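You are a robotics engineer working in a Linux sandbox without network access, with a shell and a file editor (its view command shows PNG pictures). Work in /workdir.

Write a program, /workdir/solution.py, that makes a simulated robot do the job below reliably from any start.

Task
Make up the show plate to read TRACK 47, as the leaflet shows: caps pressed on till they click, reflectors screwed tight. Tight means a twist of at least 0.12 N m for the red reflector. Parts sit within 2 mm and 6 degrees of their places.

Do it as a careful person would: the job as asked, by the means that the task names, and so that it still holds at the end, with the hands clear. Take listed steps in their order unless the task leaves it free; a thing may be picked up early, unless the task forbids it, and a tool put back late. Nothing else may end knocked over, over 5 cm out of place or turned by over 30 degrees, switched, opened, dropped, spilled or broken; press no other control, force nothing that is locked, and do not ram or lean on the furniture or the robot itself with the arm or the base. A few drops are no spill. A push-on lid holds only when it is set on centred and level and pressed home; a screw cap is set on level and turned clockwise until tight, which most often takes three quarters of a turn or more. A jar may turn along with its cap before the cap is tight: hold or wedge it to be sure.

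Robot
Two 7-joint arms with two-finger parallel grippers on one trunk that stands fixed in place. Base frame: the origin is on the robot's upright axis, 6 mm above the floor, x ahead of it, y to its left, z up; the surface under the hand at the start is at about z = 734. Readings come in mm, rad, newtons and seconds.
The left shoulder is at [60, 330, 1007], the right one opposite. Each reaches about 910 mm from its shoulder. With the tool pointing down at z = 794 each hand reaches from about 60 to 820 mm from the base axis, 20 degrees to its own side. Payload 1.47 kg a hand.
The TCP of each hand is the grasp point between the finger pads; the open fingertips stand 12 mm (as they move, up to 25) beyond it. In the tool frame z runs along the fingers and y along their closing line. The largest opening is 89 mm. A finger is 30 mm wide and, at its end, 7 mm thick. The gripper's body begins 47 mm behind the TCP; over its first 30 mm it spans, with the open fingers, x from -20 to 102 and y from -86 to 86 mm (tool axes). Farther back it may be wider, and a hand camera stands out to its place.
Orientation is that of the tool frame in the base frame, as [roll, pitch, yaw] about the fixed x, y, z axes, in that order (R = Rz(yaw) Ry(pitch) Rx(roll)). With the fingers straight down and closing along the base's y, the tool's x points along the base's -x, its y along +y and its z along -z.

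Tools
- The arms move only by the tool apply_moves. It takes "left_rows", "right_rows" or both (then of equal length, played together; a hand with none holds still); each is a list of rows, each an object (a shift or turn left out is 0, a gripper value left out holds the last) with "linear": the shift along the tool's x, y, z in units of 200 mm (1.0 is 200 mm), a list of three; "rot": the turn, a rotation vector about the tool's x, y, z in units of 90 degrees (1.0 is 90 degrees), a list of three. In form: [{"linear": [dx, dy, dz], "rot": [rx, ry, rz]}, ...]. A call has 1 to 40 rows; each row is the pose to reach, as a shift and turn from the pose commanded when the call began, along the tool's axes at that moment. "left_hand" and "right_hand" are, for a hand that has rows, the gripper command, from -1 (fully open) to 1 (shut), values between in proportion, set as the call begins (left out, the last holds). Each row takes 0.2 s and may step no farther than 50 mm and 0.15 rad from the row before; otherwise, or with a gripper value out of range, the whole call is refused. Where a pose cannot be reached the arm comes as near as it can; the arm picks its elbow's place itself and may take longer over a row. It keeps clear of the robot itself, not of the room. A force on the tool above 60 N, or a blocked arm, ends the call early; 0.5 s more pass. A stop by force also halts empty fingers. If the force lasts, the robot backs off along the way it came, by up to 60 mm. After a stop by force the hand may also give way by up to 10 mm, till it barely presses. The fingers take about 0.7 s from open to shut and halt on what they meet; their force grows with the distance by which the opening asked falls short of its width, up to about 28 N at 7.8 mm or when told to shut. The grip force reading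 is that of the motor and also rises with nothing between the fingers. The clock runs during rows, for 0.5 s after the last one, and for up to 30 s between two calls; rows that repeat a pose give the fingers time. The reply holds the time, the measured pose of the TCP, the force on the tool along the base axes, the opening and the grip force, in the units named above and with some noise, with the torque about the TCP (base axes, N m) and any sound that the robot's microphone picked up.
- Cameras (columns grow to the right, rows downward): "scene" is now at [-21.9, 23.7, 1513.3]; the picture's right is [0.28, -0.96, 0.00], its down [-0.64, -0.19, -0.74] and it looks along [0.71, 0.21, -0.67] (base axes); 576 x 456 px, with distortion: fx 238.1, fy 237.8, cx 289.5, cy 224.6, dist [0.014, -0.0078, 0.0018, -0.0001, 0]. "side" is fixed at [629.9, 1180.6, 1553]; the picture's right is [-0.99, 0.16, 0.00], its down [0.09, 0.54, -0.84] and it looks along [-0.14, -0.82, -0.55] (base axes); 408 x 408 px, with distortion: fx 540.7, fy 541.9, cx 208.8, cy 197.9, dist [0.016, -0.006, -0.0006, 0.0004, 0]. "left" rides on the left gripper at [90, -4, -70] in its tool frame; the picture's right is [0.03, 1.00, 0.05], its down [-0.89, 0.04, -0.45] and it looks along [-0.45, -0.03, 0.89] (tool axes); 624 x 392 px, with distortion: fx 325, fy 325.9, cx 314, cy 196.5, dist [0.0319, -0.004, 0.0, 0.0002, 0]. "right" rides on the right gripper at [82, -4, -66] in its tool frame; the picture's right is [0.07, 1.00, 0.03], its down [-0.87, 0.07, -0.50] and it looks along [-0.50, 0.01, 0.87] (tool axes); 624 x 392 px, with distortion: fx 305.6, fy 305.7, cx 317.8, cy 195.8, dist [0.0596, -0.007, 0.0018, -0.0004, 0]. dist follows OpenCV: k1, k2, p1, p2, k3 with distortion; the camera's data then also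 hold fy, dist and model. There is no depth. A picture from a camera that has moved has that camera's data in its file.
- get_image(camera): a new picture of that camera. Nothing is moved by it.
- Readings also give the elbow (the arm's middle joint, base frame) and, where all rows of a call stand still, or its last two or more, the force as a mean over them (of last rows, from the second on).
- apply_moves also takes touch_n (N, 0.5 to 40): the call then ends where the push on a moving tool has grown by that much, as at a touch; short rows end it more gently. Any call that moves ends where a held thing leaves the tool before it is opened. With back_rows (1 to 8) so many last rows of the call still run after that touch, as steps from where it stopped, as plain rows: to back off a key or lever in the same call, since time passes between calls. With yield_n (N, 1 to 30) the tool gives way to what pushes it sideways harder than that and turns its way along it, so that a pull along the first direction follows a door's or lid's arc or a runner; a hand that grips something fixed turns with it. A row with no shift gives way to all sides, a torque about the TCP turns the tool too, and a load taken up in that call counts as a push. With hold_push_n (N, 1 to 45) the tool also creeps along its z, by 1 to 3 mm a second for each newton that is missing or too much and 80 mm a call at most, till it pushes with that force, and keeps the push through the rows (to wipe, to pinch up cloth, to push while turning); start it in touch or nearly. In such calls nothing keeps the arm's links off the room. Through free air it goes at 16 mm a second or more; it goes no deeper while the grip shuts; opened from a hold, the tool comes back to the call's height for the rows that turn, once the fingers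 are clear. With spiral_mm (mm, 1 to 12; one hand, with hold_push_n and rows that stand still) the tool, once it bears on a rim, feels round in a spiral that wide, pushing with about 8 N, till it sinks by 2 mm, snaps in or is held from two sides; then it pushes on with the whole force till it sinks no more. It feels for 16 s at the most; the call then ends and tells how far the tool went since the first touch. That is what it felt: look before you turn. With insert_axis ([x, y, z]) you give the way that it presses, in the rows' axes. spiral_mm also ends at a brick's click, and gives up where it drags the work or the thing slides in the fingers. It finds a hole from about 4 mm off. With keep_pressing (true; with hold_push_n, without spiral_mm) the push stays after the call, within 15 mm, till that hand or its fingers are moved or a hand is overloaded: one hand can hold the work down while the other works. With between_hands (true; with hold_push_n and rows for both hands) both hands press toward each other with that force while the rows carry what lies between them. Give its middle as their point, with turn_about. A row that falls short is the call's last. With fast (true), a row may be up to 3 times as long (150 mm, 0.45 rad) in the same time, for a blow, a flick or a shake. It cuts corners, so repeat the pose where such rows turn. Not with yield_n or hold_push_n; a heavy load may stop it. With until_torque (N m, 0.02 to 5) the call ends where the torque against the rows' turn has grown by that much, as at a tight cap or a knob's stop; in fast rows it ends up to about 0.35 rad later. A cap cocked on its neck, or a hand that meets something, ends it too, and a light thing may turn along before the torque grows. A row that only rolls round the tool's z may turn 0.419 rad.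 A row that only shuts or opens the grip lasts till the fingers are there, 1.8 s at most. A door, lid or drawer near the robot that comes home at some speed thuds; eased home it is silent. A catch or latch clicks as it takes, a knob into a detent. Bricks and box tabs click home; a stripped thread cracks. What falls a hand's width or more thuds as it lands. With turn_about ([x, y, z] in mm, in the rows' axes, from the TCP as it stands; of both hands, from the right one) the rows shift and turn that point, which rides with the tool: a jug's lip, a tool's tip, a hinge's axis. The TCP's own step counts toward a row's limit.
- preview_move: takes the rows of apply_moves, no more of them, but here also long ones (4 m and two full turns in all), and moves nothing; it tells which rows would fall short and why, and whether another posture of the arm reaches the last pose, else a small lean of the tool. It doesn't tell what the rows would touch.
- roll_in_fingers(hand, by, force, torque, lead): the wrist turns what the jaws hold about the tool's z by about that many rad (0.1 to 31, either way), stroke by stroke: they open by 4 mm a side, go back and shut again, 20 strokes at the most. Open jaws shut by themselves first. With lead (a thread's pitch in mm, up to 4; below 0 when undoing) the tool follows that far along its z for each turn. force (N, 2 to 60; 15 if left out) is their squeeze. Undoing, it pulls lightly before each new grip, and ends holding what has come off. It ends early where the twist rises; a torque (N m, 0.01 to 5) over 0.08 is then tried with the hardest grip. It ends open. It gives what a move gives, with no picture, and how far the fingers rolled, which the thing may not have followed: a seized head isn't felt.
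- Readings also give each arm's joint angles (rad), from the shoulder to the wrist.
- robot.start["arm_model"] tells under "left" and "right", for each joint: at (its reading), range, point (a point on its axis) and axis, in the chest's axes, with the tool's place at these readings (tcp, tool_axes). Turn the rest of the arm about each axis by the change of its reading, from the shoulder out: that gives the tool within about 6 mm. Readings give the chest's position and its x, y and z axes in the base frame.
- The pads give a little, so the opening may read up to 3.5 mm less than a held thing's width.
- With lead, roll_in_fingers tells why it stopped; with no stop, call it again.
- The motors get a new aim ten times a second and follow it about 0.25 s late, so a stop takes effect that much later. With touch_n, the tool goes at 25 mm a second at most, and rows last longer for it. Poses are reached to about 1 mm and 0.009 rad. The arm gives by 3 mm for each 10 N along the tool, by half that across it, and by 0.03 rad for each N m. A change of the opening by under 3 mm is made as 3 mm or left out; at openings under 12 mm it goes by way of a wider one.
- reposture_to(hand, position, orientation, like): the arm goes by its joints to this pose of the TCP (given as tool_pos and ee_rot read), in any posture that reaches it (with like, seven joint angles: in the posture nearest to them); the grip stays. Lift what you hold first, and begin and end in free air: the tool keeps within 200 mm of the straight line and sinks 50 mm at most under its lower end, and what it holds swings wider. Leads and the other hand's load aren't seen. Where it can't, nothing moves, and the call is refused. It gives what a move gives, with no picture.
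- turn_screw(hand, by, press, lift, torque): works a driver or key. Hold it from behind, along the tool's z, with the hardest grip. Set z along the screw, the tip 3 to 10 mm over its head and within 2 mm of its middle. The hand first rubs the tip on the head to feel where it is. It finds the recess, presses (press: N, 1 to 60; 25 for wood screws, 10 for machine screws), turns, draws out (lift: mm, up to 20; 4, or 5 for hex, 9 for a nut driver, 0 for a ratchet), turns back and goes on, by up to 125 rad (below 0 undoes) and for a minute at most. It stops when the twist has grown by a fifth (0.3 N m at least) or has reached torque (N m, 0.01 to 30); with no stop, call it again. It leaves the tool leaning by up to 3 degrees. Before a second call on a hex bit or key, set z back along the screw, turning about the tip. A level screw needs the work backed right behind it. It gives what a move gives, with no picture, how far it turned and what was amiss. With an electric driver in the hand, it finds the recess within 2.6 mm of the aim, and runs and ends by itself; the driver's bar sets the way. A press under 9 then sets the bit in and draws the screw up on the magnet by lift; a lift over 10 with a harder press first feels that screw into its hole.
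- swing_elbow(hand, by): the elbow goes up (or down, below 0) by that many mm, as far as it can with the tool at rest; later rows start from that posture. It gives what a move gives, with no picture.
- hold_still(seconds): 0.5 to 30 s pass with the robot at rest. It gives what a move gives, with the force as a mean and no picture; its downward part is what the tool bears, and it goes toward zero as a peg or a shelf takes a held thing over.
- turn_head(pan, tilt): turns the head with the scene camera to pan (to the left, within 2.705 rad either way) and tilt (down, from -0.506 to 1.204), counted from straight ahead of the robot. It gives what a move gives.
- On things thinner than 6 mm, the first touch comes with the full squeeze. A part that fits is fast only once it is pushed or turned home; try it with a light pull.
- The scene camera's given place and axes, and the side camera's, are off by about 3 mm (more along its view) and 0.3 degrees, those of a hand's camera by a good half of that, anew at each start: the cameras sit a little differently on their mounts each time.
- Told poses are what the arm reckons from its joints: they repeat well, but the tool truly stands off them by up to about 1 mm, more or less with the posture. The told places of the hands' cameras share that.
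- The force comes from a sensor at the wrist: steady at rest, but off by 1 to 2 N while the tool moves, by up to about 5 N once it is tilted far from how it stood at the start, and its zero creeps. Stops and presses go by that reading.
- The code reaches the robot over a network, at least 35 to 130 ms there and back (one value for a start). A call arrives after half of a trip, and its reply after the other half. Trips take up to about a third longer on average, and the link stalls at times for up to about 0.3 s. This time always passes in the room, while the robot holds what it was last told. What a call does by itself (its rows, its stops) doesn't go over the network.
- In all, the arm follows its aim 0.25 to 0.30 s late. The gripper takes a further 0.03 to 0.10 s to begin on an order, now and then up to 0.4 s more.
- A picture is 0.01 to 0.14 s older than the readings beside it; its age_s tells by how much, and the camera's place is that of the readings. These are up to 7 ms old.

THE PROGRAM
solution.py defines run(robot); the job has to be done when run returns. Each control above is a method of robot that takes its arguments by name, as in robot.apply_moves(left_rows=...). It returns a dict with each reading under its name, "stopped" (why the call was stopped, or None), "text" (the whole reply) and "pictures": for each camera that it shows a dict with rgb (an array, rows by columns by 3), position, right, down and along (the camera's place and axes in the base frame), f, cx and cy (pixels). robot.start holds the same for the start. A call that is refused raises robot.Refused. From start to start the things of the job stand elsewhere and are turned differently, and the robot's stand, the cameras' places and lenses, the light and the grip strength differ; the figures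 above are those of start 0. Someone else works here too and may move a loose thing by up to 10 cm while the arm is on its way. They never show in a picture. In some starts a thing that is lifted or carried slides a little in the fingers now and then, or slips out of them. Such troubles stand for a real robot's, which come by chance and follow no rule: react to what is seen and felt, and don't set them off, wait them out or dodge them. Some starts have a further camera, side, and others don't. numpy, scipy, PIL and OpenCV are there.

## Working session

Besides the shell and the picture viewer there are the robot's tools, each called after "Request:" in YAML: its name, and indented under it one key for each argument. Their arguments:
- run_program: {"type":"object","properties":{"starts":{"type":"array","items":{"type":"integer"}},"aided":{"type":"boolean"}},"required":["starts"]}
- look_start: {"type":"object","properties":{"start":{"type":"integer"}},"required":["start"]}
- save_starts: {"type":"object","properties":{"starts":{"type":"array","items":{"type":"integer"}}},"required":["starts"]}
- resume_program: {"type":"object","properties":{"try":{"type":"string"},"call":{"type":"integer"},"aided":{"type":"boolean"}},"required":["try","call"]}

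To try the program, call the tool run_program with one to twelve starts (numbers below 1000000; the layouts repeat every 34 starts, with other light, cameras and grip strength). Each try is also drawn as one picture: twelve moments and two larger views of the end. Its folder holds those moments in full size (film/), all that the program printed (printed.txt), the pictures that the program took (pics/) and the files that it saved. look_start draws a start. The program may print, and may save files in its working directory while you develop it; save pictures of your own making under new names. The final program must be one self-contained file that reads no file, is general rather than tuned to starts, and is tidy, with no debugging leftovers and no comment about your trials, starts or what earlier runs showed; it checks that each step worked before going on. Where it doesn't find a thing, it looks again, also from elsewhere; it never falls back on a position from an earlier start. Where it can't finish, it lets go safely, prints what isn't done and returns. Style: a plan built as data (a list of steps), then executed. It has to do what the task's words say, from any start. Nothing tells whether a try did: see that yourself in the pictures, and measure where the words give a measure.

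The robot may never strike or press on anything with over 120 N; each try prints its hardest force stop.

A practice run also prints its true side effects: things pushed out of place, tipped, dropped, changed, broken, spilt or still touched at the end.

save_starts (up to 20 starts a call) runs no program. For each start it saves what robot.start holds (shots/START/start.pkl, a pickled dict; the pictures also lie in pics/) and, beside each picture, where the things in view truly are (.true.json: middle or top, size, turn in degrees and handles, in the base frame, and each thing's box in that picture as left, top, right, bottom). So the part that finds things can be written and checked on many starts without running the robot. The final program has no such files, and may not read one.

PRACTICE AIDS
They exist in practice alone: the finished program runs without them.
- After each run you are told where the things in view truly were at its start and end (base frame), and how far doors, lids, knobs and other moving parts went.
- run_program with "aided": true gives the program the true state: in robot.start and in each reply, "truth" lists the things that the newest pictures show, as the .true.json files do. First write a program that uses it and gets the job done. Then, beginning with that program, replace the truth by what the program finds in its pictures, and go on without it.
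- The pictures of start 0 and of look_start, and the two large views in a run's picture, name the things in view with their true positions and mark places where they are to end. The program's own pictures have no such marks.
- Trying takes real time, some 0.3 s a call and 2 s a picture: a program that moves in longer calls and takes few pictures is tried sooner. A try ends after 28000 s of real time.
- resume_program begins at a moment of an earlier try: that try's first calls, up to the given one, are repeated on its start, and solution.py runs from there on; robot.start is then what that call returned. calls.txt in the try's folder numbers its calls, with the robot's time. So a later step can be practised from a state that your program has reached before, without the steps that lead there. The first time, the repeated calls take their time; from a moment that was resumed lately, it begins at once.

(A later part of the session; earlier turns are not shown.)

```bash
cd /workdir && cat src/50_arm*; head -30 src/10_geo*
```

```text
# ---------------------------------------------------------------- the arms

UPPER_ARM, UPPER_BEND = 297.7, 10.16 * DEG
FOREARM, FOREARM_BEND = 351.2, 12.75 * DEG
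WRIST_ASIDE, WRIST_BEHIND = 76.0, 247.0
WIDEST = 88.8
BEARING = 1.7
TABLE_NEAR = 740.0


class Trouble(Exception):
    """Something didn't go as planned."""


def tool_axes(yaw, pitch=0.0, roll=0.0):
    """Fingers down and the camera looking towards yaw; pitch swings the fingertips that way."""
    return spin(UP * yaw) @ spin((0, -pitch, 0)) @ spin((roll, 0, 0)) @ np.diag([-1.0, 1.0, -1.0])


def angles_of(tool):
    """The yaw, pitch and roll that give the tool's axes."""
    return Rotation.from_matrix(tool[:3, :3] @ tool_axes(0)).as_euler("ZYX") * (1, -1, 1)


def backed(tool, by):
    return tool @ pose((0, 0, -by))


def between(start, goal, pace, long_way=False):
    """Evenly spaced tool poses on the straight way, without the start."""
    shift, angles = goal[:3, 3] - start[:3, 3], angles_of(start)
    turn = wrap(angles_of(goal) - angles)
    if long_way:
        turn[0] -= math.copysign(2 * math.pi, turn[0])
    count = max(1, math.ceil(max(norm(shift) / pace, norm(turn) / 0.11)))
    return [pose(start[:3, 3] + shift * k / count, tool_axes(*angles + turn * k / count))
            for k in range(1, count + 1)]


class Arm:
    """One arm with its gripper and camera."""

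    def __init__(self, robot, side):
        self.robot, self.side = robot, side
        self.sign = 1 if side == "right" else -1
        self.reply = robot.start
        self.aim, self.adrift, self.held, self.sounds = self.tool, True, None, ""
        self.model = {name: np.array(robot.start["arm_model"][side][name], float)
                      for name in ("at", "range", "axis", "point", "tcp")}
        self.chest = pose(robot.start["chest position"])
        self.shoulder = carry(self.chest, self.model["point"][0])
        self.home = pose((500, -self.sign * 300, TABLE_NEAR + 270), tool_axes(-self.sign * 90 * DEG))
        self.camera_offset = np.zeros(6)
        picture = robot.start["pictures"].get(side) or robot.get_image(camera=side)["pictures"][side]
        self.mount = inverse(self.tool) @ View(picture, np.eye(4), WIDEST, self.camera_offset).told

    def reading(self, name):
        return np.array(self.reply[f"{self.side}_{name}"], float)

    @property
    def tool(self):
        return pose(self.reading("tool_pos"), Rotation.from_euler("xyz", self.reading("ee_rot")).as_matrix())

    @property
    def opening(self):
        return float(self.reading("grip_width"))

    @property
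    def joints(self):
        return self.reading("joint angles")

    @property
    def force(self):
        return self.reading("force")

    @property
    def clicked(self):
        return "snap" in self.sounds or "click" in self.sounds

    @property
    def parked(self):
        return norm(self.aim[:3, 3] - self.home[:3, 3]) < 10

    def call(self, control, aim, **arguments):
        """Uses a control that is to bring the tool to the aim; tells whether it got there."""
        self.reply = getattr(self.robot, control)(**arguments)
        self.sounds += str(self.reply.get("heard", ""))
        arrived = False
        if "row's line" in self.reply["text"]:
            self.aim = min(between(self.aim, aim, 0.1), key=lambda tool: norm(tool - self.tool))
        elif (aim is None or self.reply["stopped"] or apart(aim, self.tool) > 8 + 0.3 * norm(self.force)
              or any(words in self.reply["text"] for words in ("out of reach", "the measured one"))):
            self.aim = self.tool
        else:
            self.aim, arrived = aim, True
        self.adrift = not arrived or (self.adrift and control != "reposture_to")
        if self.held and (self.opening < self.held - 2.2 or "left the tool" in self.reply["text"]):
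            self.held = None
            raise Trouble(f"the part slipped from the {self.side} hand")
        return arrived

    def look(self):
        picture = self.robot.get_image(camera=self.side)["pictures"][self.side]
        return View(picture, self.mount, self.opening, self.camera_offset)

    def bearing(self, place):
        return math.atan2(place[1] - self.shoulder[1], place[0] - self.shoulder[0])

    def joints_for(self, tool, slack=False):
        """The joint angles for a tool pose with the elbow upright, or None if out of reach.

        Goals are planned without slack, so that they can still be corrected.
        """
        stretch, last_joint = (645, 2.95) if slack else (639, 2.8)
        along = tool[:3, 2]
        hub = tool[:3, 3] - WRIST_BEHIND * along - self.shoulder
        forearm = np.array([hub[0], hub[1], 0.0])
        for _ in range(3):
            aside = forearm - along * (forearm @ along)
            aside /= norm(aside) + 1e-9
            wrist = hub - WRIST_ASIDE * aside
            span, out = norm(wrist), norm(wrist[:2])
            if not 170 < span < stretch:
                return None
            upper = math.atan2(out, wrist[2]) - math.acos(
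                (UPPER_ARM ** 2 + span ** 2 - FOREARM ** 2) / (2 * UPPER_ARM * span))
            lower = FOREARM_BEND + math.atan2(out - UPPER_ARM * math.sin(upper),
                                              wrist[2] - UPPER_ARM * math.cos(upper))
            ahead = np.array([wrist[0], wrist[1], 0.0]) / out
            forearm = ahead * math.sin(lower) + UP * math.cos(lower)
        under = ahead * math.cos(lower) - UP * math.sin(lower)
        twist = math.atan2(along[1] * ahead[0] - along[0] * ahead[1], along @ under)
        bend = math.acos(np.clip(forearm @ along, -1, 1))
        last = math.atan2(-aside @ tool[:3, 1], aside @ tool[:3, 0])
        if abs(last) > last_joint or abs(twist) > 1.3 or bend < 0.2:
            return None
        return np.array([self.sign * math.atan2(wrist[1], wrist[0]), upper - UPPER_BEND, 0.0,
                         lower - upper + UPPER_BEND, self.sign * twist, bend, self.sign * last])

    def kinematics(self, joints):
        """The Jacobian (in m and rad) and the elbow's place at the joint angles."""
        frame, axes, points = self.chest, [], []
        for turn, axis, point in zip(joints - self.model["at"], self.model["axis"], self.model["point"]):
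            axes.append(frame[:3, :3] @ axis)
            points.append(carry(frame, point))
            frame = frame @ pose(point, spin(axis * turn)) @ pose(-point)
        return np.c_[np.cross(axes, carry(frame, self.model["tcp"]) - points) / 1000, axes].T, points[3]

    def postures(self, tool):
        """Joint angles for a tool pose with the elbow about upright, from the innermost outward."""
        upright = self.joints_for(tool, slack=True)
        if upright is None:
            return []
        swing = np.linalg.svd(self.kinematics(upright)[0])[2][-1]
        return sorted((upright + swing * amount for amount in (-0.5, -0.25, 0, 0.25, 0.5)),
                      key=lambda joints: -self.sign * self.kinematics(joints)[1][1])

    def tidy_rows(self, joints, poses):
        """How many of the poses the arm can follow before its elbow strays outward or far inward."""
        for count, (start, end) in enumerate(zip([self.aim] + poses, poses)):
            step = np.r_[(end - start)[:3, 3] / 1000, spin_of(end[:3, :3] @ start[:3, :3].T)]
            joints = joints + np.linalg.pinv(self.kinematics(joints)[0]) @ step
            bound = min(self.sign * self.shoulder[1], self.sign * (0.7 * self.shoulder[1] + 0.3 * end[1, 3]))
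            if (self.sign * self.kinematics(joints)[1][1] < bound - 12 or abs(joints[2]) > 0.7
                    or abs(joints[6]) > self.model["range"][6, 1] - 0.03):
                return count
        return len(poses)

    def reposture(self, goal, ahead=()):
        """Goes to a pose in free air by the joints, into the best posture for the poses ahead."""
        postures = self.postures(goal)
        if postures:
            with contextlib.suppress(self.robot.Refused):
                self.call("reposture_to", goal, hand=self.side, position=goal[:3, 3].tolist(),
                          orientation=Rotation.from_matrix(goal[:3, :3]).as_euler("xyz").tolist(),
                          like=max(postures, key=lambda joints: self.tidy_rows(joints, list(ahead))).tolist())

    def follow(self, poses, opening=None, **options):
        """Plays the poses as rows; tells whether the tool got to the last one."""
        if opening is not None:
            options[f"{self.side}_hand"] = float(np.clip(1 - 2 * opening / WIDEST, -1, 1))
        for first in range(0, len(poses), 40):
            batch = poses[first:first + 40]
            options[f"{self.side}_rows"] = [
                {"linear": (step[:3, 3] / 200).tolist(), "rot": (spin_of(step[:3, :3]) / (90 * DEG)).tolist()}
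                for step in inverse(self.aim) @ np.array(batch)]
            if not self.call("apply_moves", batch[-1], **options):
                return False
        return True

    def cruise(self, poses, opening=None, **options):
        """Follows a long way in stretches; the elbow drifts on the way, so it is brought back in."""
        while poses:
            if self.adrift or self.tidy_rows(self.joints, poses[:4]) < len(poses[:4]):
                self.reposture(self.aim, poses)
            count = max(3, self.tidy_rows(self.joints, poses))
            if not self.follow(poses[:count], opening, **options):
                raise Trouble(f"the {self.side} hand was held up: {self.reply['stopped'] or 'out of reach'}")
            poses = poses[count:]

    def move(self, goal, pace=30.0, rest=1, **options):
        return self.follow(between(self.aim, goal, pace) + [goal] * rest, **options)

    def feel(self, goal, near, beyond):
        """Sinks to the goal, creeping from near above it, till it bears lightly on something.

        Tells how far above the goal that is.
        """
        idle = self.force[2]
        for depth, pace in [(-near, 5)] + [(beyond, 1)] * 4:
            if self.aim[2, 3] > goal[2, 3] - depth + 1:
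                if not self.move(shifted(goal, -UP * depth), pace, rest=int(pace == 1), touch_n=2.5):
                    self.move(shifted(self.aim, -UP * BEARING))
                    if self.force[2] - idle > 1.2:
                        break
        return self.tool[2, 3] - goal[2, 3]

    def ease(self):
        self.move(shifted(self.aim, UP * BEARING), rest=0)

    def set_fingers(self, opening):
        self.held = None
        self.follow([self.aim] * 3, opening)

    def grasp(self, width):
        self.set_fingers(width - 4)
        if abs(self.opening - width) > 2:
            raise Trouble(f"the {self.side} fingers shut to {self.opening:.0f} mm, not {width:.0f}")
        self.held = self.opening

    def press_till_click(self, limit):
        """Presses down ever harder, giving way sideways, and comes back; tells whether it clicked."""
        start, idle = self.aim, self.force
        for _ in range(30):
            load = self.force - idle
            if self.clicked or load[2] > limit or not self.move(shifted(self.aim, (*0.12 * load[:2], -2.5))):
                break
        self.move(start, 10)
        return self.clicked

    def twist(self, enough):
        """Turns the tool clockwise bit by bit; tells the greatest torque (N m) that it met."""
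        idle, most = self.reading("ft_torque")[2], 0.0
        for _ in range(20):
            self.move(self.aim @ flat((0, 0, 0), 0.015))
            most = max(most, self.reading("ft_torque")[2] - idle)
            if most > enough:
                break
        return most

    def screw(self, turns, torque, lead, lowest, opening):
        """Screws down what lies between the fingers and opens them around it; tells whether it met a stop."""
        start, wrist, self.held = self.aim, self.joints[6], None
        height = max(lowest, self.tool[2, 3] - turns * lead)
        self.call("roll_in_fingers", None, hand=self.side, by=2 * math.pi * turns, force=28, torque=torque,
                  lead=max(0.1, (self.tool[2, 3] - height) / turns))
        stopped = bool(self.reply["stopped"])
        self.set_fingers(opening)
        self.move(self.aim @ flat((0, 0, 0), self.sign * (wrist - self.joints[6]) / 2), rest=0)
        self.move(pose((*self.aim[:2, 3], height), start[:3, :3]))
        return stopped
"""Makes up the TRACK 47 show plate: seven tiles, two clamp rails, four push caps, two reflectors.

Lengths are in mm, angles in rad, forces in N. Poses are 4 x 4 matrices in the base frame.
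The kit's measures are nominal ones; the kit's scale and all places are measured at run time.
"""
import contextlib
import functools
import itertools
import math
from collections import namedtuple

import cv2
import numpy as np
from scipy.spatial.transform import Rotation

DEG = math.pi / 180
UP = np.array([0.0, 0.0, 1.0])


# ---------------------------------------------------------------- geometry

def wrap(angle, period=2 * math.pi):
    return (angle + period / 2) % period - period / 2


def norm(v):
    return float(np.linalg.norm(v))


def spin(vector):
```

```bash
cd /workdir && cat dev/dbg.py dev/state.py; cat dev/S; cat dev/E; cat dev/ed.py; ls runs | tail -8; ls runs/046_start98 | head -20; du -sh runs; df -h . | tail -1
```

```text
import warnings; warnings.filterwarnings("ignore", message="Gimbal")
import pickle as _pk, traceback as _tb
np.set_printoptions(precision=2, suppress=True, linewidth=200)
_LOG = open('log.txt', 'w')
def log(*a):
    print(*a, file=_LOG, flush=True)
def P6(T):
    return f"{np.round(T[:3,3],2)} {np.round(Rotation.from_matrix(T[:3,:3]).as_euler('xyz')/DEG,1)}"
class Rec:
    def __init__(self, robot):
        self.r = robot; self.Refused = robot.Refused; self.start = robot.start
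        self.calls = [('start', {}, self.strip(robot.start))]
    def strip(self, rep):
        rep = dict(rep); rep['pictures'] = {c: {k: v for k, v in p.items() if k != 'rgb'} for c, p in rep.get('pictures', {}).items()}
        return rep
    def near(self, rep, side):
        r = [c[2] for c in self.calls if not isinstance(c[2], str) and side + '_tool_pos' in c[2]][-1]
        T = pose(r[side + '_tool_pos'], Rotation.from_euler('xyz', r[side + '_ee_rot']).as_matrix())
        for t in rep.get('truth') or []:
            if _WANT[0] in t['name'] and 'centre' in t:
                p = carry(inverse(T), t['centre'])
                if norm(p[:2]) < (100 if 'rail' in t['name'] else 20): log('     true', t['name'], t['centre'], 'yaw', t['yaw'], 'tilt', t['tilt'], 'in tool', np.round(p, 1))
    def __getattr__(self, name):
        def call(**k):
            try:
                rep = getattr(self.r, name)(**k)
            except self.Refused as e:
                self.calls.append((name, k, str(e))); log('  REFUSED', name, e); raise
            self.calls.append((name, k, self.strip(rep)))
            n = len(self.calls) - 1
            if name == 'get_image':
                log(f'   #{n} pic')
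                self.near(rep, k['camera'])
            else:
                s = k.get('hand') or ('left' if 'left_rows' in k else 'right')
                odd = [l for l in rep['text'].split('\n') if not l.startswith(('time_s', 'left_', 'right_', 'chest', 'head', 'left joints allow', 'right joints allow'))]
                o = {a: (round(b, 2) if isinstance(b, float) else b) for a, b in k.items() if 'rows' not in a and a not in ('position', 'orientation', 'like', 'hand')}
                if s + '_tool_pos' in rep:
                    log(f"   #{n} {rep['time_s']} {name[:5]} {s[0]} {len(k.get(s+'_rows',[]))} {o or ''} {rep[s+'_tool_pos']} F{rep[s+'_force']} Tz{rep[s+'_ft_torque'][2]} w{rep[s+'_grip_width']} q3={rep[s+'_elbow'][1]}", ' | '.join(odd).replace('the force on the tool changed by as much as was asked','touch').replace("; the commanded pose now lies on the row's line, as far along as the tool got",'').replace('stopped in row','row').replace(' (left hand)','').replace(' (right hand)',''))
            return rep
        return call
_fit = fit; _SH = []
def fit(views, shape, guess, *a, **k):
    r = _fit(views, shape, guess, *a, **k)
    import sys; fr = sys._getframe(1); who = fr.f_code.co_name
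    if who == 'fit_level': who = fr.f_back.f_code.co_name
    _SH.append(r.share)
    if who in ('held_pose', 'plate_in', 'lies_right') or k.get('calibrate'):
        log(f"  fit[{who}] {shape.name} share {r.share:.2f}/{r.count} d {P6(inverse(guess) @ r.pose)} at {np.round(r.pose[:3,3],1)} s{r.scale:.4f}", np.round(r.offset*[1,1,1,1e3,1e3,1e3],1) if k.get('calibrate') else '')
    return r
_settle = settle
def settle(views, hint, table, scale, covers):
    f = _settle(views, hint, table, scale, covers)
    log(f"  settle {hint.shape.name} {P6(f.pose)} low {lowest_of(hint.shape, f.pose, scale) - table:.1f} share {f.share:.2f}/{f.count}"); return f
_WANT = ['?']
def _wrap():
    mount, take, recover, feel = Job.mount, Job.take, Job.recover, Arm.feel
    def m(self, shape, seat, f):
        n = len(self.robot.calls) - 1
        log('==', shape.name, seat, 'call', n); _WANT[0] = shape.kind; save_state(self, f'state{n}.pkl')
        mount(self, shape, seat, f)
    def t(self, e):
        log(' = take', e.thing.shape.name, e.arm.side, 'final' if e.final else 'STAGE', P6(e.thing.pose), 'grip', np.round(angles_of(e.grip.hold) / DEG), np.round(e.grip.hold[:3, 3]), '->', P6(e.target))
        return take(self, e)
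    def r(self, e):
        import sys; log('!! TROUBLE', sys.exc_info()[1]); recover(self, e); save_state(self, f'state{len(self.robot.calls) - 1}.pkl')
    def f(self, *a):
        g = feel(self, *a); log(f'  gap[{_tb.extract_stack(limit=2)[0].name}] {_WANT[0]} {g:.2f}'); return g
    sight = Job.sight
    def si(self, arm, thing, *a):
        old = thing.pose.copy(); _SH.clear()
        try: return sight(self, arm, thing, *a)
        finally: log(f'  sight{len(_SH)} {thing.shape.kind} {max(_SH):.2f}', P6(inverse(old) @ thing.pose), 'at', np.round(thing.pose[:3, 3], 1))
    Job.sight = si
    la = Bench.look_about
    def lo(self, place, shape):
        old = list(self.things); log('  >look_about', np.round(place)); la(self, place, shape); log(' = found', [(t.shape.name, P6(t.pose)) for t in self.things if t not in old and all(apart(t.pose, o.pose) > 5 for o in old)])
    tt, tw = Job.touch_top, Arm.twist
    def tw2(self, e):
        r = tw(self, e); log('  REFL twist', round(r, 2)); return r
    Arm.twist = tw2
    ins = Job.inspect
    def i2(self, kind):
        n = len(self.robot.calls) - 1; log('== inspect', kind, 'call', n); save_state(self, f'state{n}.pkl'); ins(self, kind)
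    PLAN[:] = [s._replace(action=i2) if s.action is ins else s for s in PLAN]
    Bench.look_about = lo
    ch = Job.choose
    def c2(self, *a):
        import time; t0 = time.process_time()
        try: return ch(self, *a)
        finally:
            if time.process_time() - t0 > 5: log(' = SLOW choose', round(time.process_time() - t0, 1))
    Job.choose = c2
    Job.mount, Job.take, Job.recover, Arm.feel = m, t, r, f
    PLAN[:] = [s._replace(action=m) if s.action is mount else s for s in PLAN]
_wrap()
_run = run
def run(robot):
    rec = Rec(robot)
    try:
        _run(rec)
    except Exception:
        log(_tb.format_exc()); raise
    finally:
        _pk.dump(rec.calls, open('calls.pkl', 'wb'))
import pickle
SH={s.name:s for s in [*TILES.values(),RAIL,CAP,REFLECTOR]}
def save_state(b,name='state.pkl'):
    pickle.dump(dict(plates=[b.plates[a] for a in b.arms],off=[a.camera_offset for a in b.arms],homes=[a.home for a in b.arms],scale=b.scale,hunches=b.hunches,things=[(t.shape.name,t.pose,t.seat) for t in b.things],h=b.terrain.heights.astype(np.float16),inland=np.uint8(b.terrain.inland.clip(0,255))),open(name,'wb'))
def load_state(b,name):
    d=pickle.load(open(name,'rb')); b.scale=d['scale']; b.hunches=d.get('hunches',[])
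    for a,p,o,h in zip(b.arms,d['plates'],d['off'],d['homes']): b.plates[a]=p; a.camera_offset=o; a.home=h
    for n,p,*r in d['things']:
        b.things.append(Thing(SH[n],p)); b.things[-1].seat=(tuple((inverse(b.plate)@p)[:3,3]/b.scale) if r[0] is True else r[0] or None) if r else None
    t=b.terrain=Terrain.__new__(Terrain); t.table=b.plate[2,3]; t.grid=level_grid(flat((560,0,t.table)),(540,810),CELL); t.heights=np.float32(d['h']); t.inland=d.get('inland',t.heights*0+999); b.furnish()
#!/bin/bash
# S run: one line per event
grep -h '^==\|^ = \|^!!\|REFL\|heard\|leant\|REFUSED\|Error' /workdir/runs/$1/log.txt | sed 's/^ *#\([0-9]*\) .*\] F/#\1 F/; s/q3=[-0-9.]*//' | cut -c1-${W:-150}
#!/bin/bash
# E run: events with sights and gaps
grep -v '^   #\|true\|plate_in\|held_pose' /workdir/runs/$1/log.txt | sed 's/  */ /g; s/\[ /[/g; s/ \]/]/g' | cut -c1-${W:-150} | awk '/^ settle/{s=$0;next}{if(s)print s;s="";print}'
def sub(f,a,b):
    f='/workdir/src/'+[x for x in __import__('os').listdir('/workdir/src') if x.startswith(str(f))][0]
    s=open(f).read(); assert s.count(a)==1,(f,a,s.count(a)); open(f,'w').write(s.replace(a,b))
045_start8
046_start100
046_start101
046_start78
046_start92
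046_start93
046_start98
047_start100
calls.pkl
calls.txt
film
film.png
log.txt
pics
printed.txt
solution.py
state118.pkl
state141.pkl
state164.pkl
state197.pkl
state220.pkl
state260.pkl
state302.pkl
state311.pkl
state318.pkl
state353.pkl
state396.pkl
state403.pkl
3.9G	runs
/dev/vda        252G  5.7G   76G   7% /
```

```bash
cd /workdir && sed -n 30,80p src/10_geo*; cat src/20_camera* src/35_fit* src/55_terrain*
```

```text
def spin(vector):
    return cv2.Rodrigues(np.array(vector, float))[0]


def spin_of(matrix):
    return Rotation.from_matrix(matrix).as_rotvec()


def pose(place=(0, 0, 0), axes=None):
    result = np.eye(4)
    result[:3, 3] = place
    if axes is not None:
        result[:3, :3] = axes
    return result


def flat(place, yaw=0.0):
    """The pose of a level thing."""
    return pose(place, spin(UP * yaw))


def inverse(frame):
    return pose(-frame[:3, :3].T @ frame[:3, 3], frame[:3, :3].T)


def carry(frame, points):
    return np.asarray(points, float) @ frame[:3, :3].T + frame[:3, 3]


def shifted(frame, by):
    return pose(frame[:3, 3] + by, frame[:3, :3])


def yaw_of(frame):
    return math.atan2(frame[1, 0] - frame[0, 1], frame[0, 0] + frame[1, 1])


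def tilt_of(frame):
    return math.acos(min(1.0, max(-1.0, frame[2, 2])))


def apart(a, b):
    """The level distance between two poses."""
    return norm(a[:2, 3] - b[:2, 3])
# ---------------------------------------------------------------- pictures

def fingertip(opening):
    """How far the fingertips stand beyond the TCP."""
    return float(np.interp(opening, [0, 15, 31, 42, 56, 71, 89],
                           [24.1, 24.8, 24.4, 23.4, 21.4, 18.1, 12.0]))


class View:
    """One picture of a hand camera, with that camera's model."""

    def __init__(self, picture, mount, opening, offset):
        self.rgb = cv2.GaussianBlur(np.asarray(picture["rgb"], np.float32), (0, 0), 0.7)
        self.grey = self.rgb.mean(2)
        self.lens = np.array([[picture["f"], 0, picture["cx"]],
                              [0, picture.get("fy", picture["f"]), picture["cy"]], [0, 0, 1]], float)
        self.dist = np.array(picture.get("dist", np.zeros(5)), float)
        axes = np.array([picture["right"], picture["down"], picture["along"]], float).T
        self.told = pose(picture["position"], Rotation.from_matrix(axes).as_matrix())
        self.tool = self.told @ inverse(mount)
        self.opening = opening
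        self.correct(offset)
        self.open = self.without_fingers()

    def correct(self, offset):
        """Sets the camera's shift and turn from where it is told to be, in its own axes."""
        self.frame = self.told @ pose(offset[:3], spin(offset[3:]))
        self.eye = self.frame[:3, 3]

    def shade(self):
        return np.log((self.grey + 15) / (np.median(self.grey) + 15))

    def detail(self):
        return cv2.GaussianBlur(self.shade, (0, 0), 1) - cv2.GaussianBlur(self.shade, (0, 0), 5)

    def tinted(self, mix):
        return cv2.transform(self.rgb, np.array([mix]))

    def without_fingers(self):
        mask = np.zeros(self.grey.shape, np.uint8)
        mask[3:-3, 3:-3] = 1
        profile = [(0, -0.5), (8, -0.5), (13, 14), (0, 70), (28, 70)]
        for side in (1, -1):
            corners = [(x, side * (self.opening / 2 + out), fingertip(self.opening) - back)
                       for x in (-16, 16) for out, back in profile]
            pixels = np.round(self.project(carry(self.tool, corners))).astype(np.int32)
            cv2.fillConvexPoly(mask, cv2.convexHull(pixels), 0)
        return cv2.erode(mask, np.ones((5, 5), np.uint8))

    def project(self, points):
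        local = (points - self.eye) @ self.frame[:3, :3]
        depth = np.maximum(local[..., 2], 1e-3)
        x, y = np.clip(local[..., 0] / depth, -1.4, 1.4), np.clip(local[..., 1] / depth, -1.1, 1.1)
        k1, k2, p1, p2, k3 = self.dist
        r = x * x + y * y
        gain = 1 + r * (k1 + r * (k2 + r * k3))
        bent = np.stack([x * gain + 2 * p1 * x * y + p2 * (r + 2 * x * x),
                         y * gain + 2 * p2 * x * y + p1 * (r + 2 * y * y)], -1)
        return bent * self.lens.diagonal()[:2] + self.lens[:2, 2]

    def read(self, image, points, how=cv2.INTER_LINEAR):
        """The image's values where the points (a list or a grid of them) appear."""
        pixels = self.project(np.asarray(points, float)).astype(np.float32)
        if pixels.ndim == 2:
            return cv2.remap(image, pixels[None], None, how)[0]
        return cv2.remap(image, pixels, None, how)

    def shows(self, points):
        return self.read(self.open, points, cv2.INTER_NEAREST) > 0
# ---------------------------------------------------------------- fitting shapes to pictures

Box = namedtuple("Box", "frame low high")
Fit = namedtuple("Fit", "pose scale offset share count")


def box_of(shape, frame, scale, margin=0.0):
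    x, y = np.multiply(shape.half, scale) + margin
    return Box(frame, np.array([-x, -y, 0.0]), np.array([x, y, shape.height * scale + margin]))


def hidden(box, eye, points):
    """Which points the box hides from the eye."""
    start = carry(inverse(box.frame), eye)
    way = carry(inverse(box.frame), points) - start + 1e-9
    near, far = (box.low - start) / way, (box.high - start) / way
    enter, leave = np.minimum(near, far).max(-1), np.maximum(near, far).min(-1)
    return (enter < leave) & (enter < 1)


def edges_in_view(view, edges, frame, scale, covers):
    """The points, directions and contrasts of an edge table that the view should show."""
    sight = carry(inverse(frame), view.eye) / scale - edges[:, :3]
    aside = np.cross(edges[:, 3:6], sight)
    aside /= np.linalg.norm(aside, axis=1)[:, None] + 1e-9
    points = edges[:, :3] + aside * edges[:, 8:9]
    places = carry(frame, points * scale)
    side = np.where(edges[:, 8] > 0, 1, np.sign(sight[:, 2]))
    keep = view.shows(places) & np.choose(
        edges[:, 7].astype(int), [side > 0, side < 0, side * aside[:, 2] <= 0, side * aside[:, 2] >= 0])
    for box in covers:
        keep &= ~hidden(box, view.eye, places)
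    return points[keep], edges[keep, 3:6], (side * edges[:, 6])[keep]


def find_edges(image, pixels, ahead, contrast, radius):
    """Looks across each expected edge for the nearest strong step of its contrast."""
    ahead = ahead / (np.linalg.norm(ahead, axis=1)[:, None] + 1e-9)
    across = ahead[:, ::-1] * (-1, 1)
    offsets = np.arange(-radius - 1, radius + 1.01, 0.5)
    profile = sum(cv2.remap(image, np.float32(pixels[:, None] + offsets[:, None] * across[:, None]
                                              + k * ahead[:, None]), None, cv2.INTER_CUBIC,
                            borderMode=cv2.BORDER_REPLICATE) for k in (-1, 0, 1)) / 3
    slope = (profile[:, 2:] - profile[:, :-2]) * contrast[:, None]
    before, here, after = slope[:, :-2], slope[:, 1:-1], slope[:, 2:]
    merit = np.where((here >= before) & (here > after), here * np.exp(-0.5 * (offsets[2:-2] / radius) ** 2), 0)
    best = np.arange(len(pixels)), merit.argmax(1)
    fine = 0.25 * (before[best] - after[best]) / np.minimum(before[best] - 2 * here[best] + after[best], -1e-6)
    return pixels + (offsets[2:-2][best[1]] + fine)[:, None] * across, across, merit[best] > 1.8


def fit(views, shape, guess, scale, shift, turn, radii, covers=(), stretch=0.0, calibrate=False):
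    """Moves a shape from the guess till its edges lie on those in the views.

    shift, turn and stretch tell how far off the guess may be, in the shape's own axes. With
    calibrate, the offset of the camera that took the views is found too. The result's share is
    that of the expected edge points which were found in their place.
    """
    shape = looks_of(shape, guess)
    camera = [1.5, 1.5, 2.5, 0.003, 0.003, 0.003] if calibrate else [0] * 6
    spread = np.r_[np.broadcast_to(shift, 3), np.broadcast_to(turn, 3), stretch, camera]
    free = np.eye(13)[spread > 0] * spread
    state = np.zeros(len(free))

    def unpack(values):
        values = values @ free
        if calibrate:
            for view in views:
                view.correct(values[7:])
        return guess @ pose(values[:3], spin(values[3:6])), scale + values[6], values[7:]

    def misses(values):
        frame, size, _ = unpack(values)
        return np.concatenate([((view.project(carry(frame, points * size)) - seen) * across).sum(1)
                               for view, points, seen, across in matches])

    for radius in radii:
        frame, size, _ = unpack(state)
        matches, count = [], 0
        for view in views:
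            points, ways, contrast = edges_in_view(view, shape.edges, frame, size, covers)
            if len(points):
                pixels = view.project(carry(frame, points * size))
                ahead = view.project(carry(frame, points * size + 0.1 * ways)) - pixels
                seen, across, found = find_edges(view.tinted(shape.tint), pixels, ahead, contrast, radius)
                matches.append((view, points[found], seen[found], across[found]))
                count += len(points)
        if sum(len(match[1]) for match in matches) < 8:
            return Fit(*unpack(0 * state), 0.0, count)
        miss = misses(state)
        slopes = np.array([(misses(state + nudge) - miss) / 1e-3 for nudge in 1e-3 * np.eye(len(state))]).T
        step = np.zeros(len(state))
        for slack in (0.8, 0.6, 0.4, 0.3, 0.25, 0.25, 0.25):
            weighted = slopes.T / (1 + ((miss + slopes @ step) / (radius * slack)) ** 2)
            step = np.linalg.solve(weighted @ slopes + np.eye(len(state)), -weighted @ miss - state)
        state = state + step
    share = np.sum(np.abs(misses(state)) < 0.8) / count
    return Fit(*unpack(state), float(share), count)


def fit_level(views, shape, guess, scale, shift, rise, turn, radii, covers=()):
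    """A fit that slides and turns the shape on what it lies on, but doesn't tilt it."""
    upward = np.round(np.abs(guess[2, :3]))
    return fit(views, shape, guess, scale, shift + (rise - shift) * upward,
               turn * upward * (1, 1, bool(shape.period)), radii, covers)
# ---------------------------------------------------------------- room for the hand

LEVELS = np.r_[0, 4, 9.7, 11, 16.5, 19, 21, 28:130:8, 130:221:15]
CELL = 3.0


def slab(x_low, x_high, y_low, y_high, z, pitch):
    """Discs (x, y, z, radius) that cover a rectangle and its mirror image in y."""
    xs, ys = (np.linspace(a, b, math.ceil((b - a) / pitch) + 1) for a, b in ((x_low, x_high), (y_low, y_high)))
    return np.unique([(x, side * y, z, pitch / 2) for x in xs for y in ys for side in (1, -1)], axis=0)


@functools.cache
def hand_outline(opening):
    """Sections through the fingers, their linkage, the camera and the wrist, in the tool's frame."""
    half, tip = opening / 2, fingertip(opening)
    return np.vstack([slab(-15, 15, half, half + 7, tip, 4), slab(-15, 15, half, half + 14, tip - 14, 6),
                      slab(-16, 16, half, half + 28, -12, 10), slab(-22, 22, 0, half + 42, -40, 14),
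                      slab(20, 98, 0, 19, -47, 14), slab(20, 110, 0, 19, -90, 14)]
                     + [slab(-45, 45, 0, 60, z, 30) for z in (-90, -150, -210, -270)])


def outline_of(shape, scale, frame=np.eye(4)):
    x, y = np.multiply(shape.half, scale)
    discs = np.vstack([slab(-x, x, 0, y, z, 6) for z in (0, shape.height * scale)])
    return np.c_[carry(frame, discs[:, :3]), discs[:, 3]]


class Terrain:
    """How high things may stand on the table: they end below every line of sight to bare table."""

    def __init__(self, views, table, shoulders):
        self.table = table
        self.grid = level_grid(flat((560, 0, table)), (540, 810), CELL)
        self.heights = np.full(self.grid.shape[:2], 999, np.float32)
        for view in views:
            self.carve(view)
        bare = cv2.findNonZero(np.uint8(self.heights == 0))[:, 0]
        self.inland = depth_in(self.hull(bare)) * CELL
        before_table = self.hull(np.vstack([bare, self.cells(shoulders)])) & ~self.hull(bare)
        self.heights[cv2.dilate(cv2.erode(np.uint8(before_table), disc(2)), disc(8)) > 0] = 0
        self.furnish([])

    def cells(self, points):
        index = np.round((np.asarray(points)[..., :2] - self.grid[0, 0, :2]) / (CELL, -CELL))
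        return np.int32(np.clip(index, 0, np.array(self.heights.shape[::-1]) - 1))

    def hull(self, cells):
        return cv2.fillConvexPoly(np.zeros(self.heights.shape, np.uint8), cv2.convexHull(cells), 1) > 0

    def carve(self, view):
        bare = bare_table(view, self.table)
        for level in (0, 19, 36, 52, 68, 92, 124, 160, 220):
            free = view.read(bare, self.grid + UP * level, cv2.INTER_NEAREST) > 0
            self.heights[free & (self.heights > level)] = level

    def carve_slopes(self, views):
        """Frees the air over printed cards, which lean back from a straight edge of the bare table."""
        outlines = cv2.findContours(np.uint8(self.heights == 0), cv2.RETR_EXTERNAL, cv2.CHAIN_APPROX_NONE)[0]
        columns, rows = cv2.approxPolyDP(max(outlines, key=len), 3, True)[:, 0].T
        corners = self.grid[rows, columns]
        for start, end in zip(corners, np.roll(corners, 1, axis=0)):
            half = norm(end - start) / 2
            foot = flat((start + end) / 2, math.atan2(*(end - start)[1::-1]))
            slope = slope_behind(views, foot, half) if half > 35 and self.at(self.inland, foot[:3, 3]) > 12 else None
            if slope is not None:
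                x, y, _ = np.moveaxis(carry(inverse(foot), self.grid), -1, 0)
                height = (slope[:3, 3] - self.grid) @ slope[:3, 2] / slope[2, 2] + 6
                behind = (x > self.edge_end(foot, -half)) & (x < self.edge_end(foot, half)) & (y > -10)
                self.heights[behind] = np.minimum(self.heights, np.maximum(height, 10))[behind]

    def edge_end(self, foot, x):
        """How far beyond x the edge of the bare table goes on along the foot's x axis."""
        while list(self.bare_at(carry(foot, [(x, -20, 0), (x, 20, 0)]))) == [True, False] and abs(x) < 400:
            x += math.copysign(CELL, x)
        return x + math.copysign(10, x)

    def at(self, chart, points):
        cells = self.cells(points)
        return chart[cells[..., 1], cells[..., 0]]

    def bare_at(self, points):
        return self.at(self.heights, points) == 0

    def room_at(self, point):
        return self.at(self.room[0], point)

    def well_inside(self, points):
        """Whether the points keep well away from the table's edges."""
        return self.at(self.inland, points).min() > 50

    def footprint(self, box):
        corners = carry(box.frame, list(itertools.product(*zip(box.low, box.high))))
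        return self.hull(self.cells(corners)), corners[:, 2].max() - self.table

    def level(self, box, height=0):
        """Takes a known thing's trace out of the map, or enters an unknown thing's height."""
        self.heights[self.footprint(box)[0]] = height

    def furnish(self, boxes):
        """Sets the known things that are in the way, besides all that is unknown."""
        heights = self.heights.copy()
        for mask, top in map(self.footprint, boxes):
            heights[mask] = np.maximum(heights[mask], top)
        self.room = CELL * np.array([np.where(free, depth_in(free), 1 - depth_in(~free))
                                     for free in (heights <= level + 0.5 for level in LEVELS)])

    def clearance(self, tools, outline):
        """The least level distance from the outline, at any of the tool poses, to what is as high."""
        points = np.array([carry(tool, outline[:, :3]) for tool in tools])
        level = np.searchsorted(LEVELS[1:], points[..., 2] - self.table - outline[:, 3] + 2)
        cells = self.cells(points)
        room = self.room[level, cells[..., 1], cells[..., 0]] - outline[:, 3]
        return float(np.where(points[..., 2] - self.table < 2 * outline[:, 3] - 7, -99, room).min())
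```

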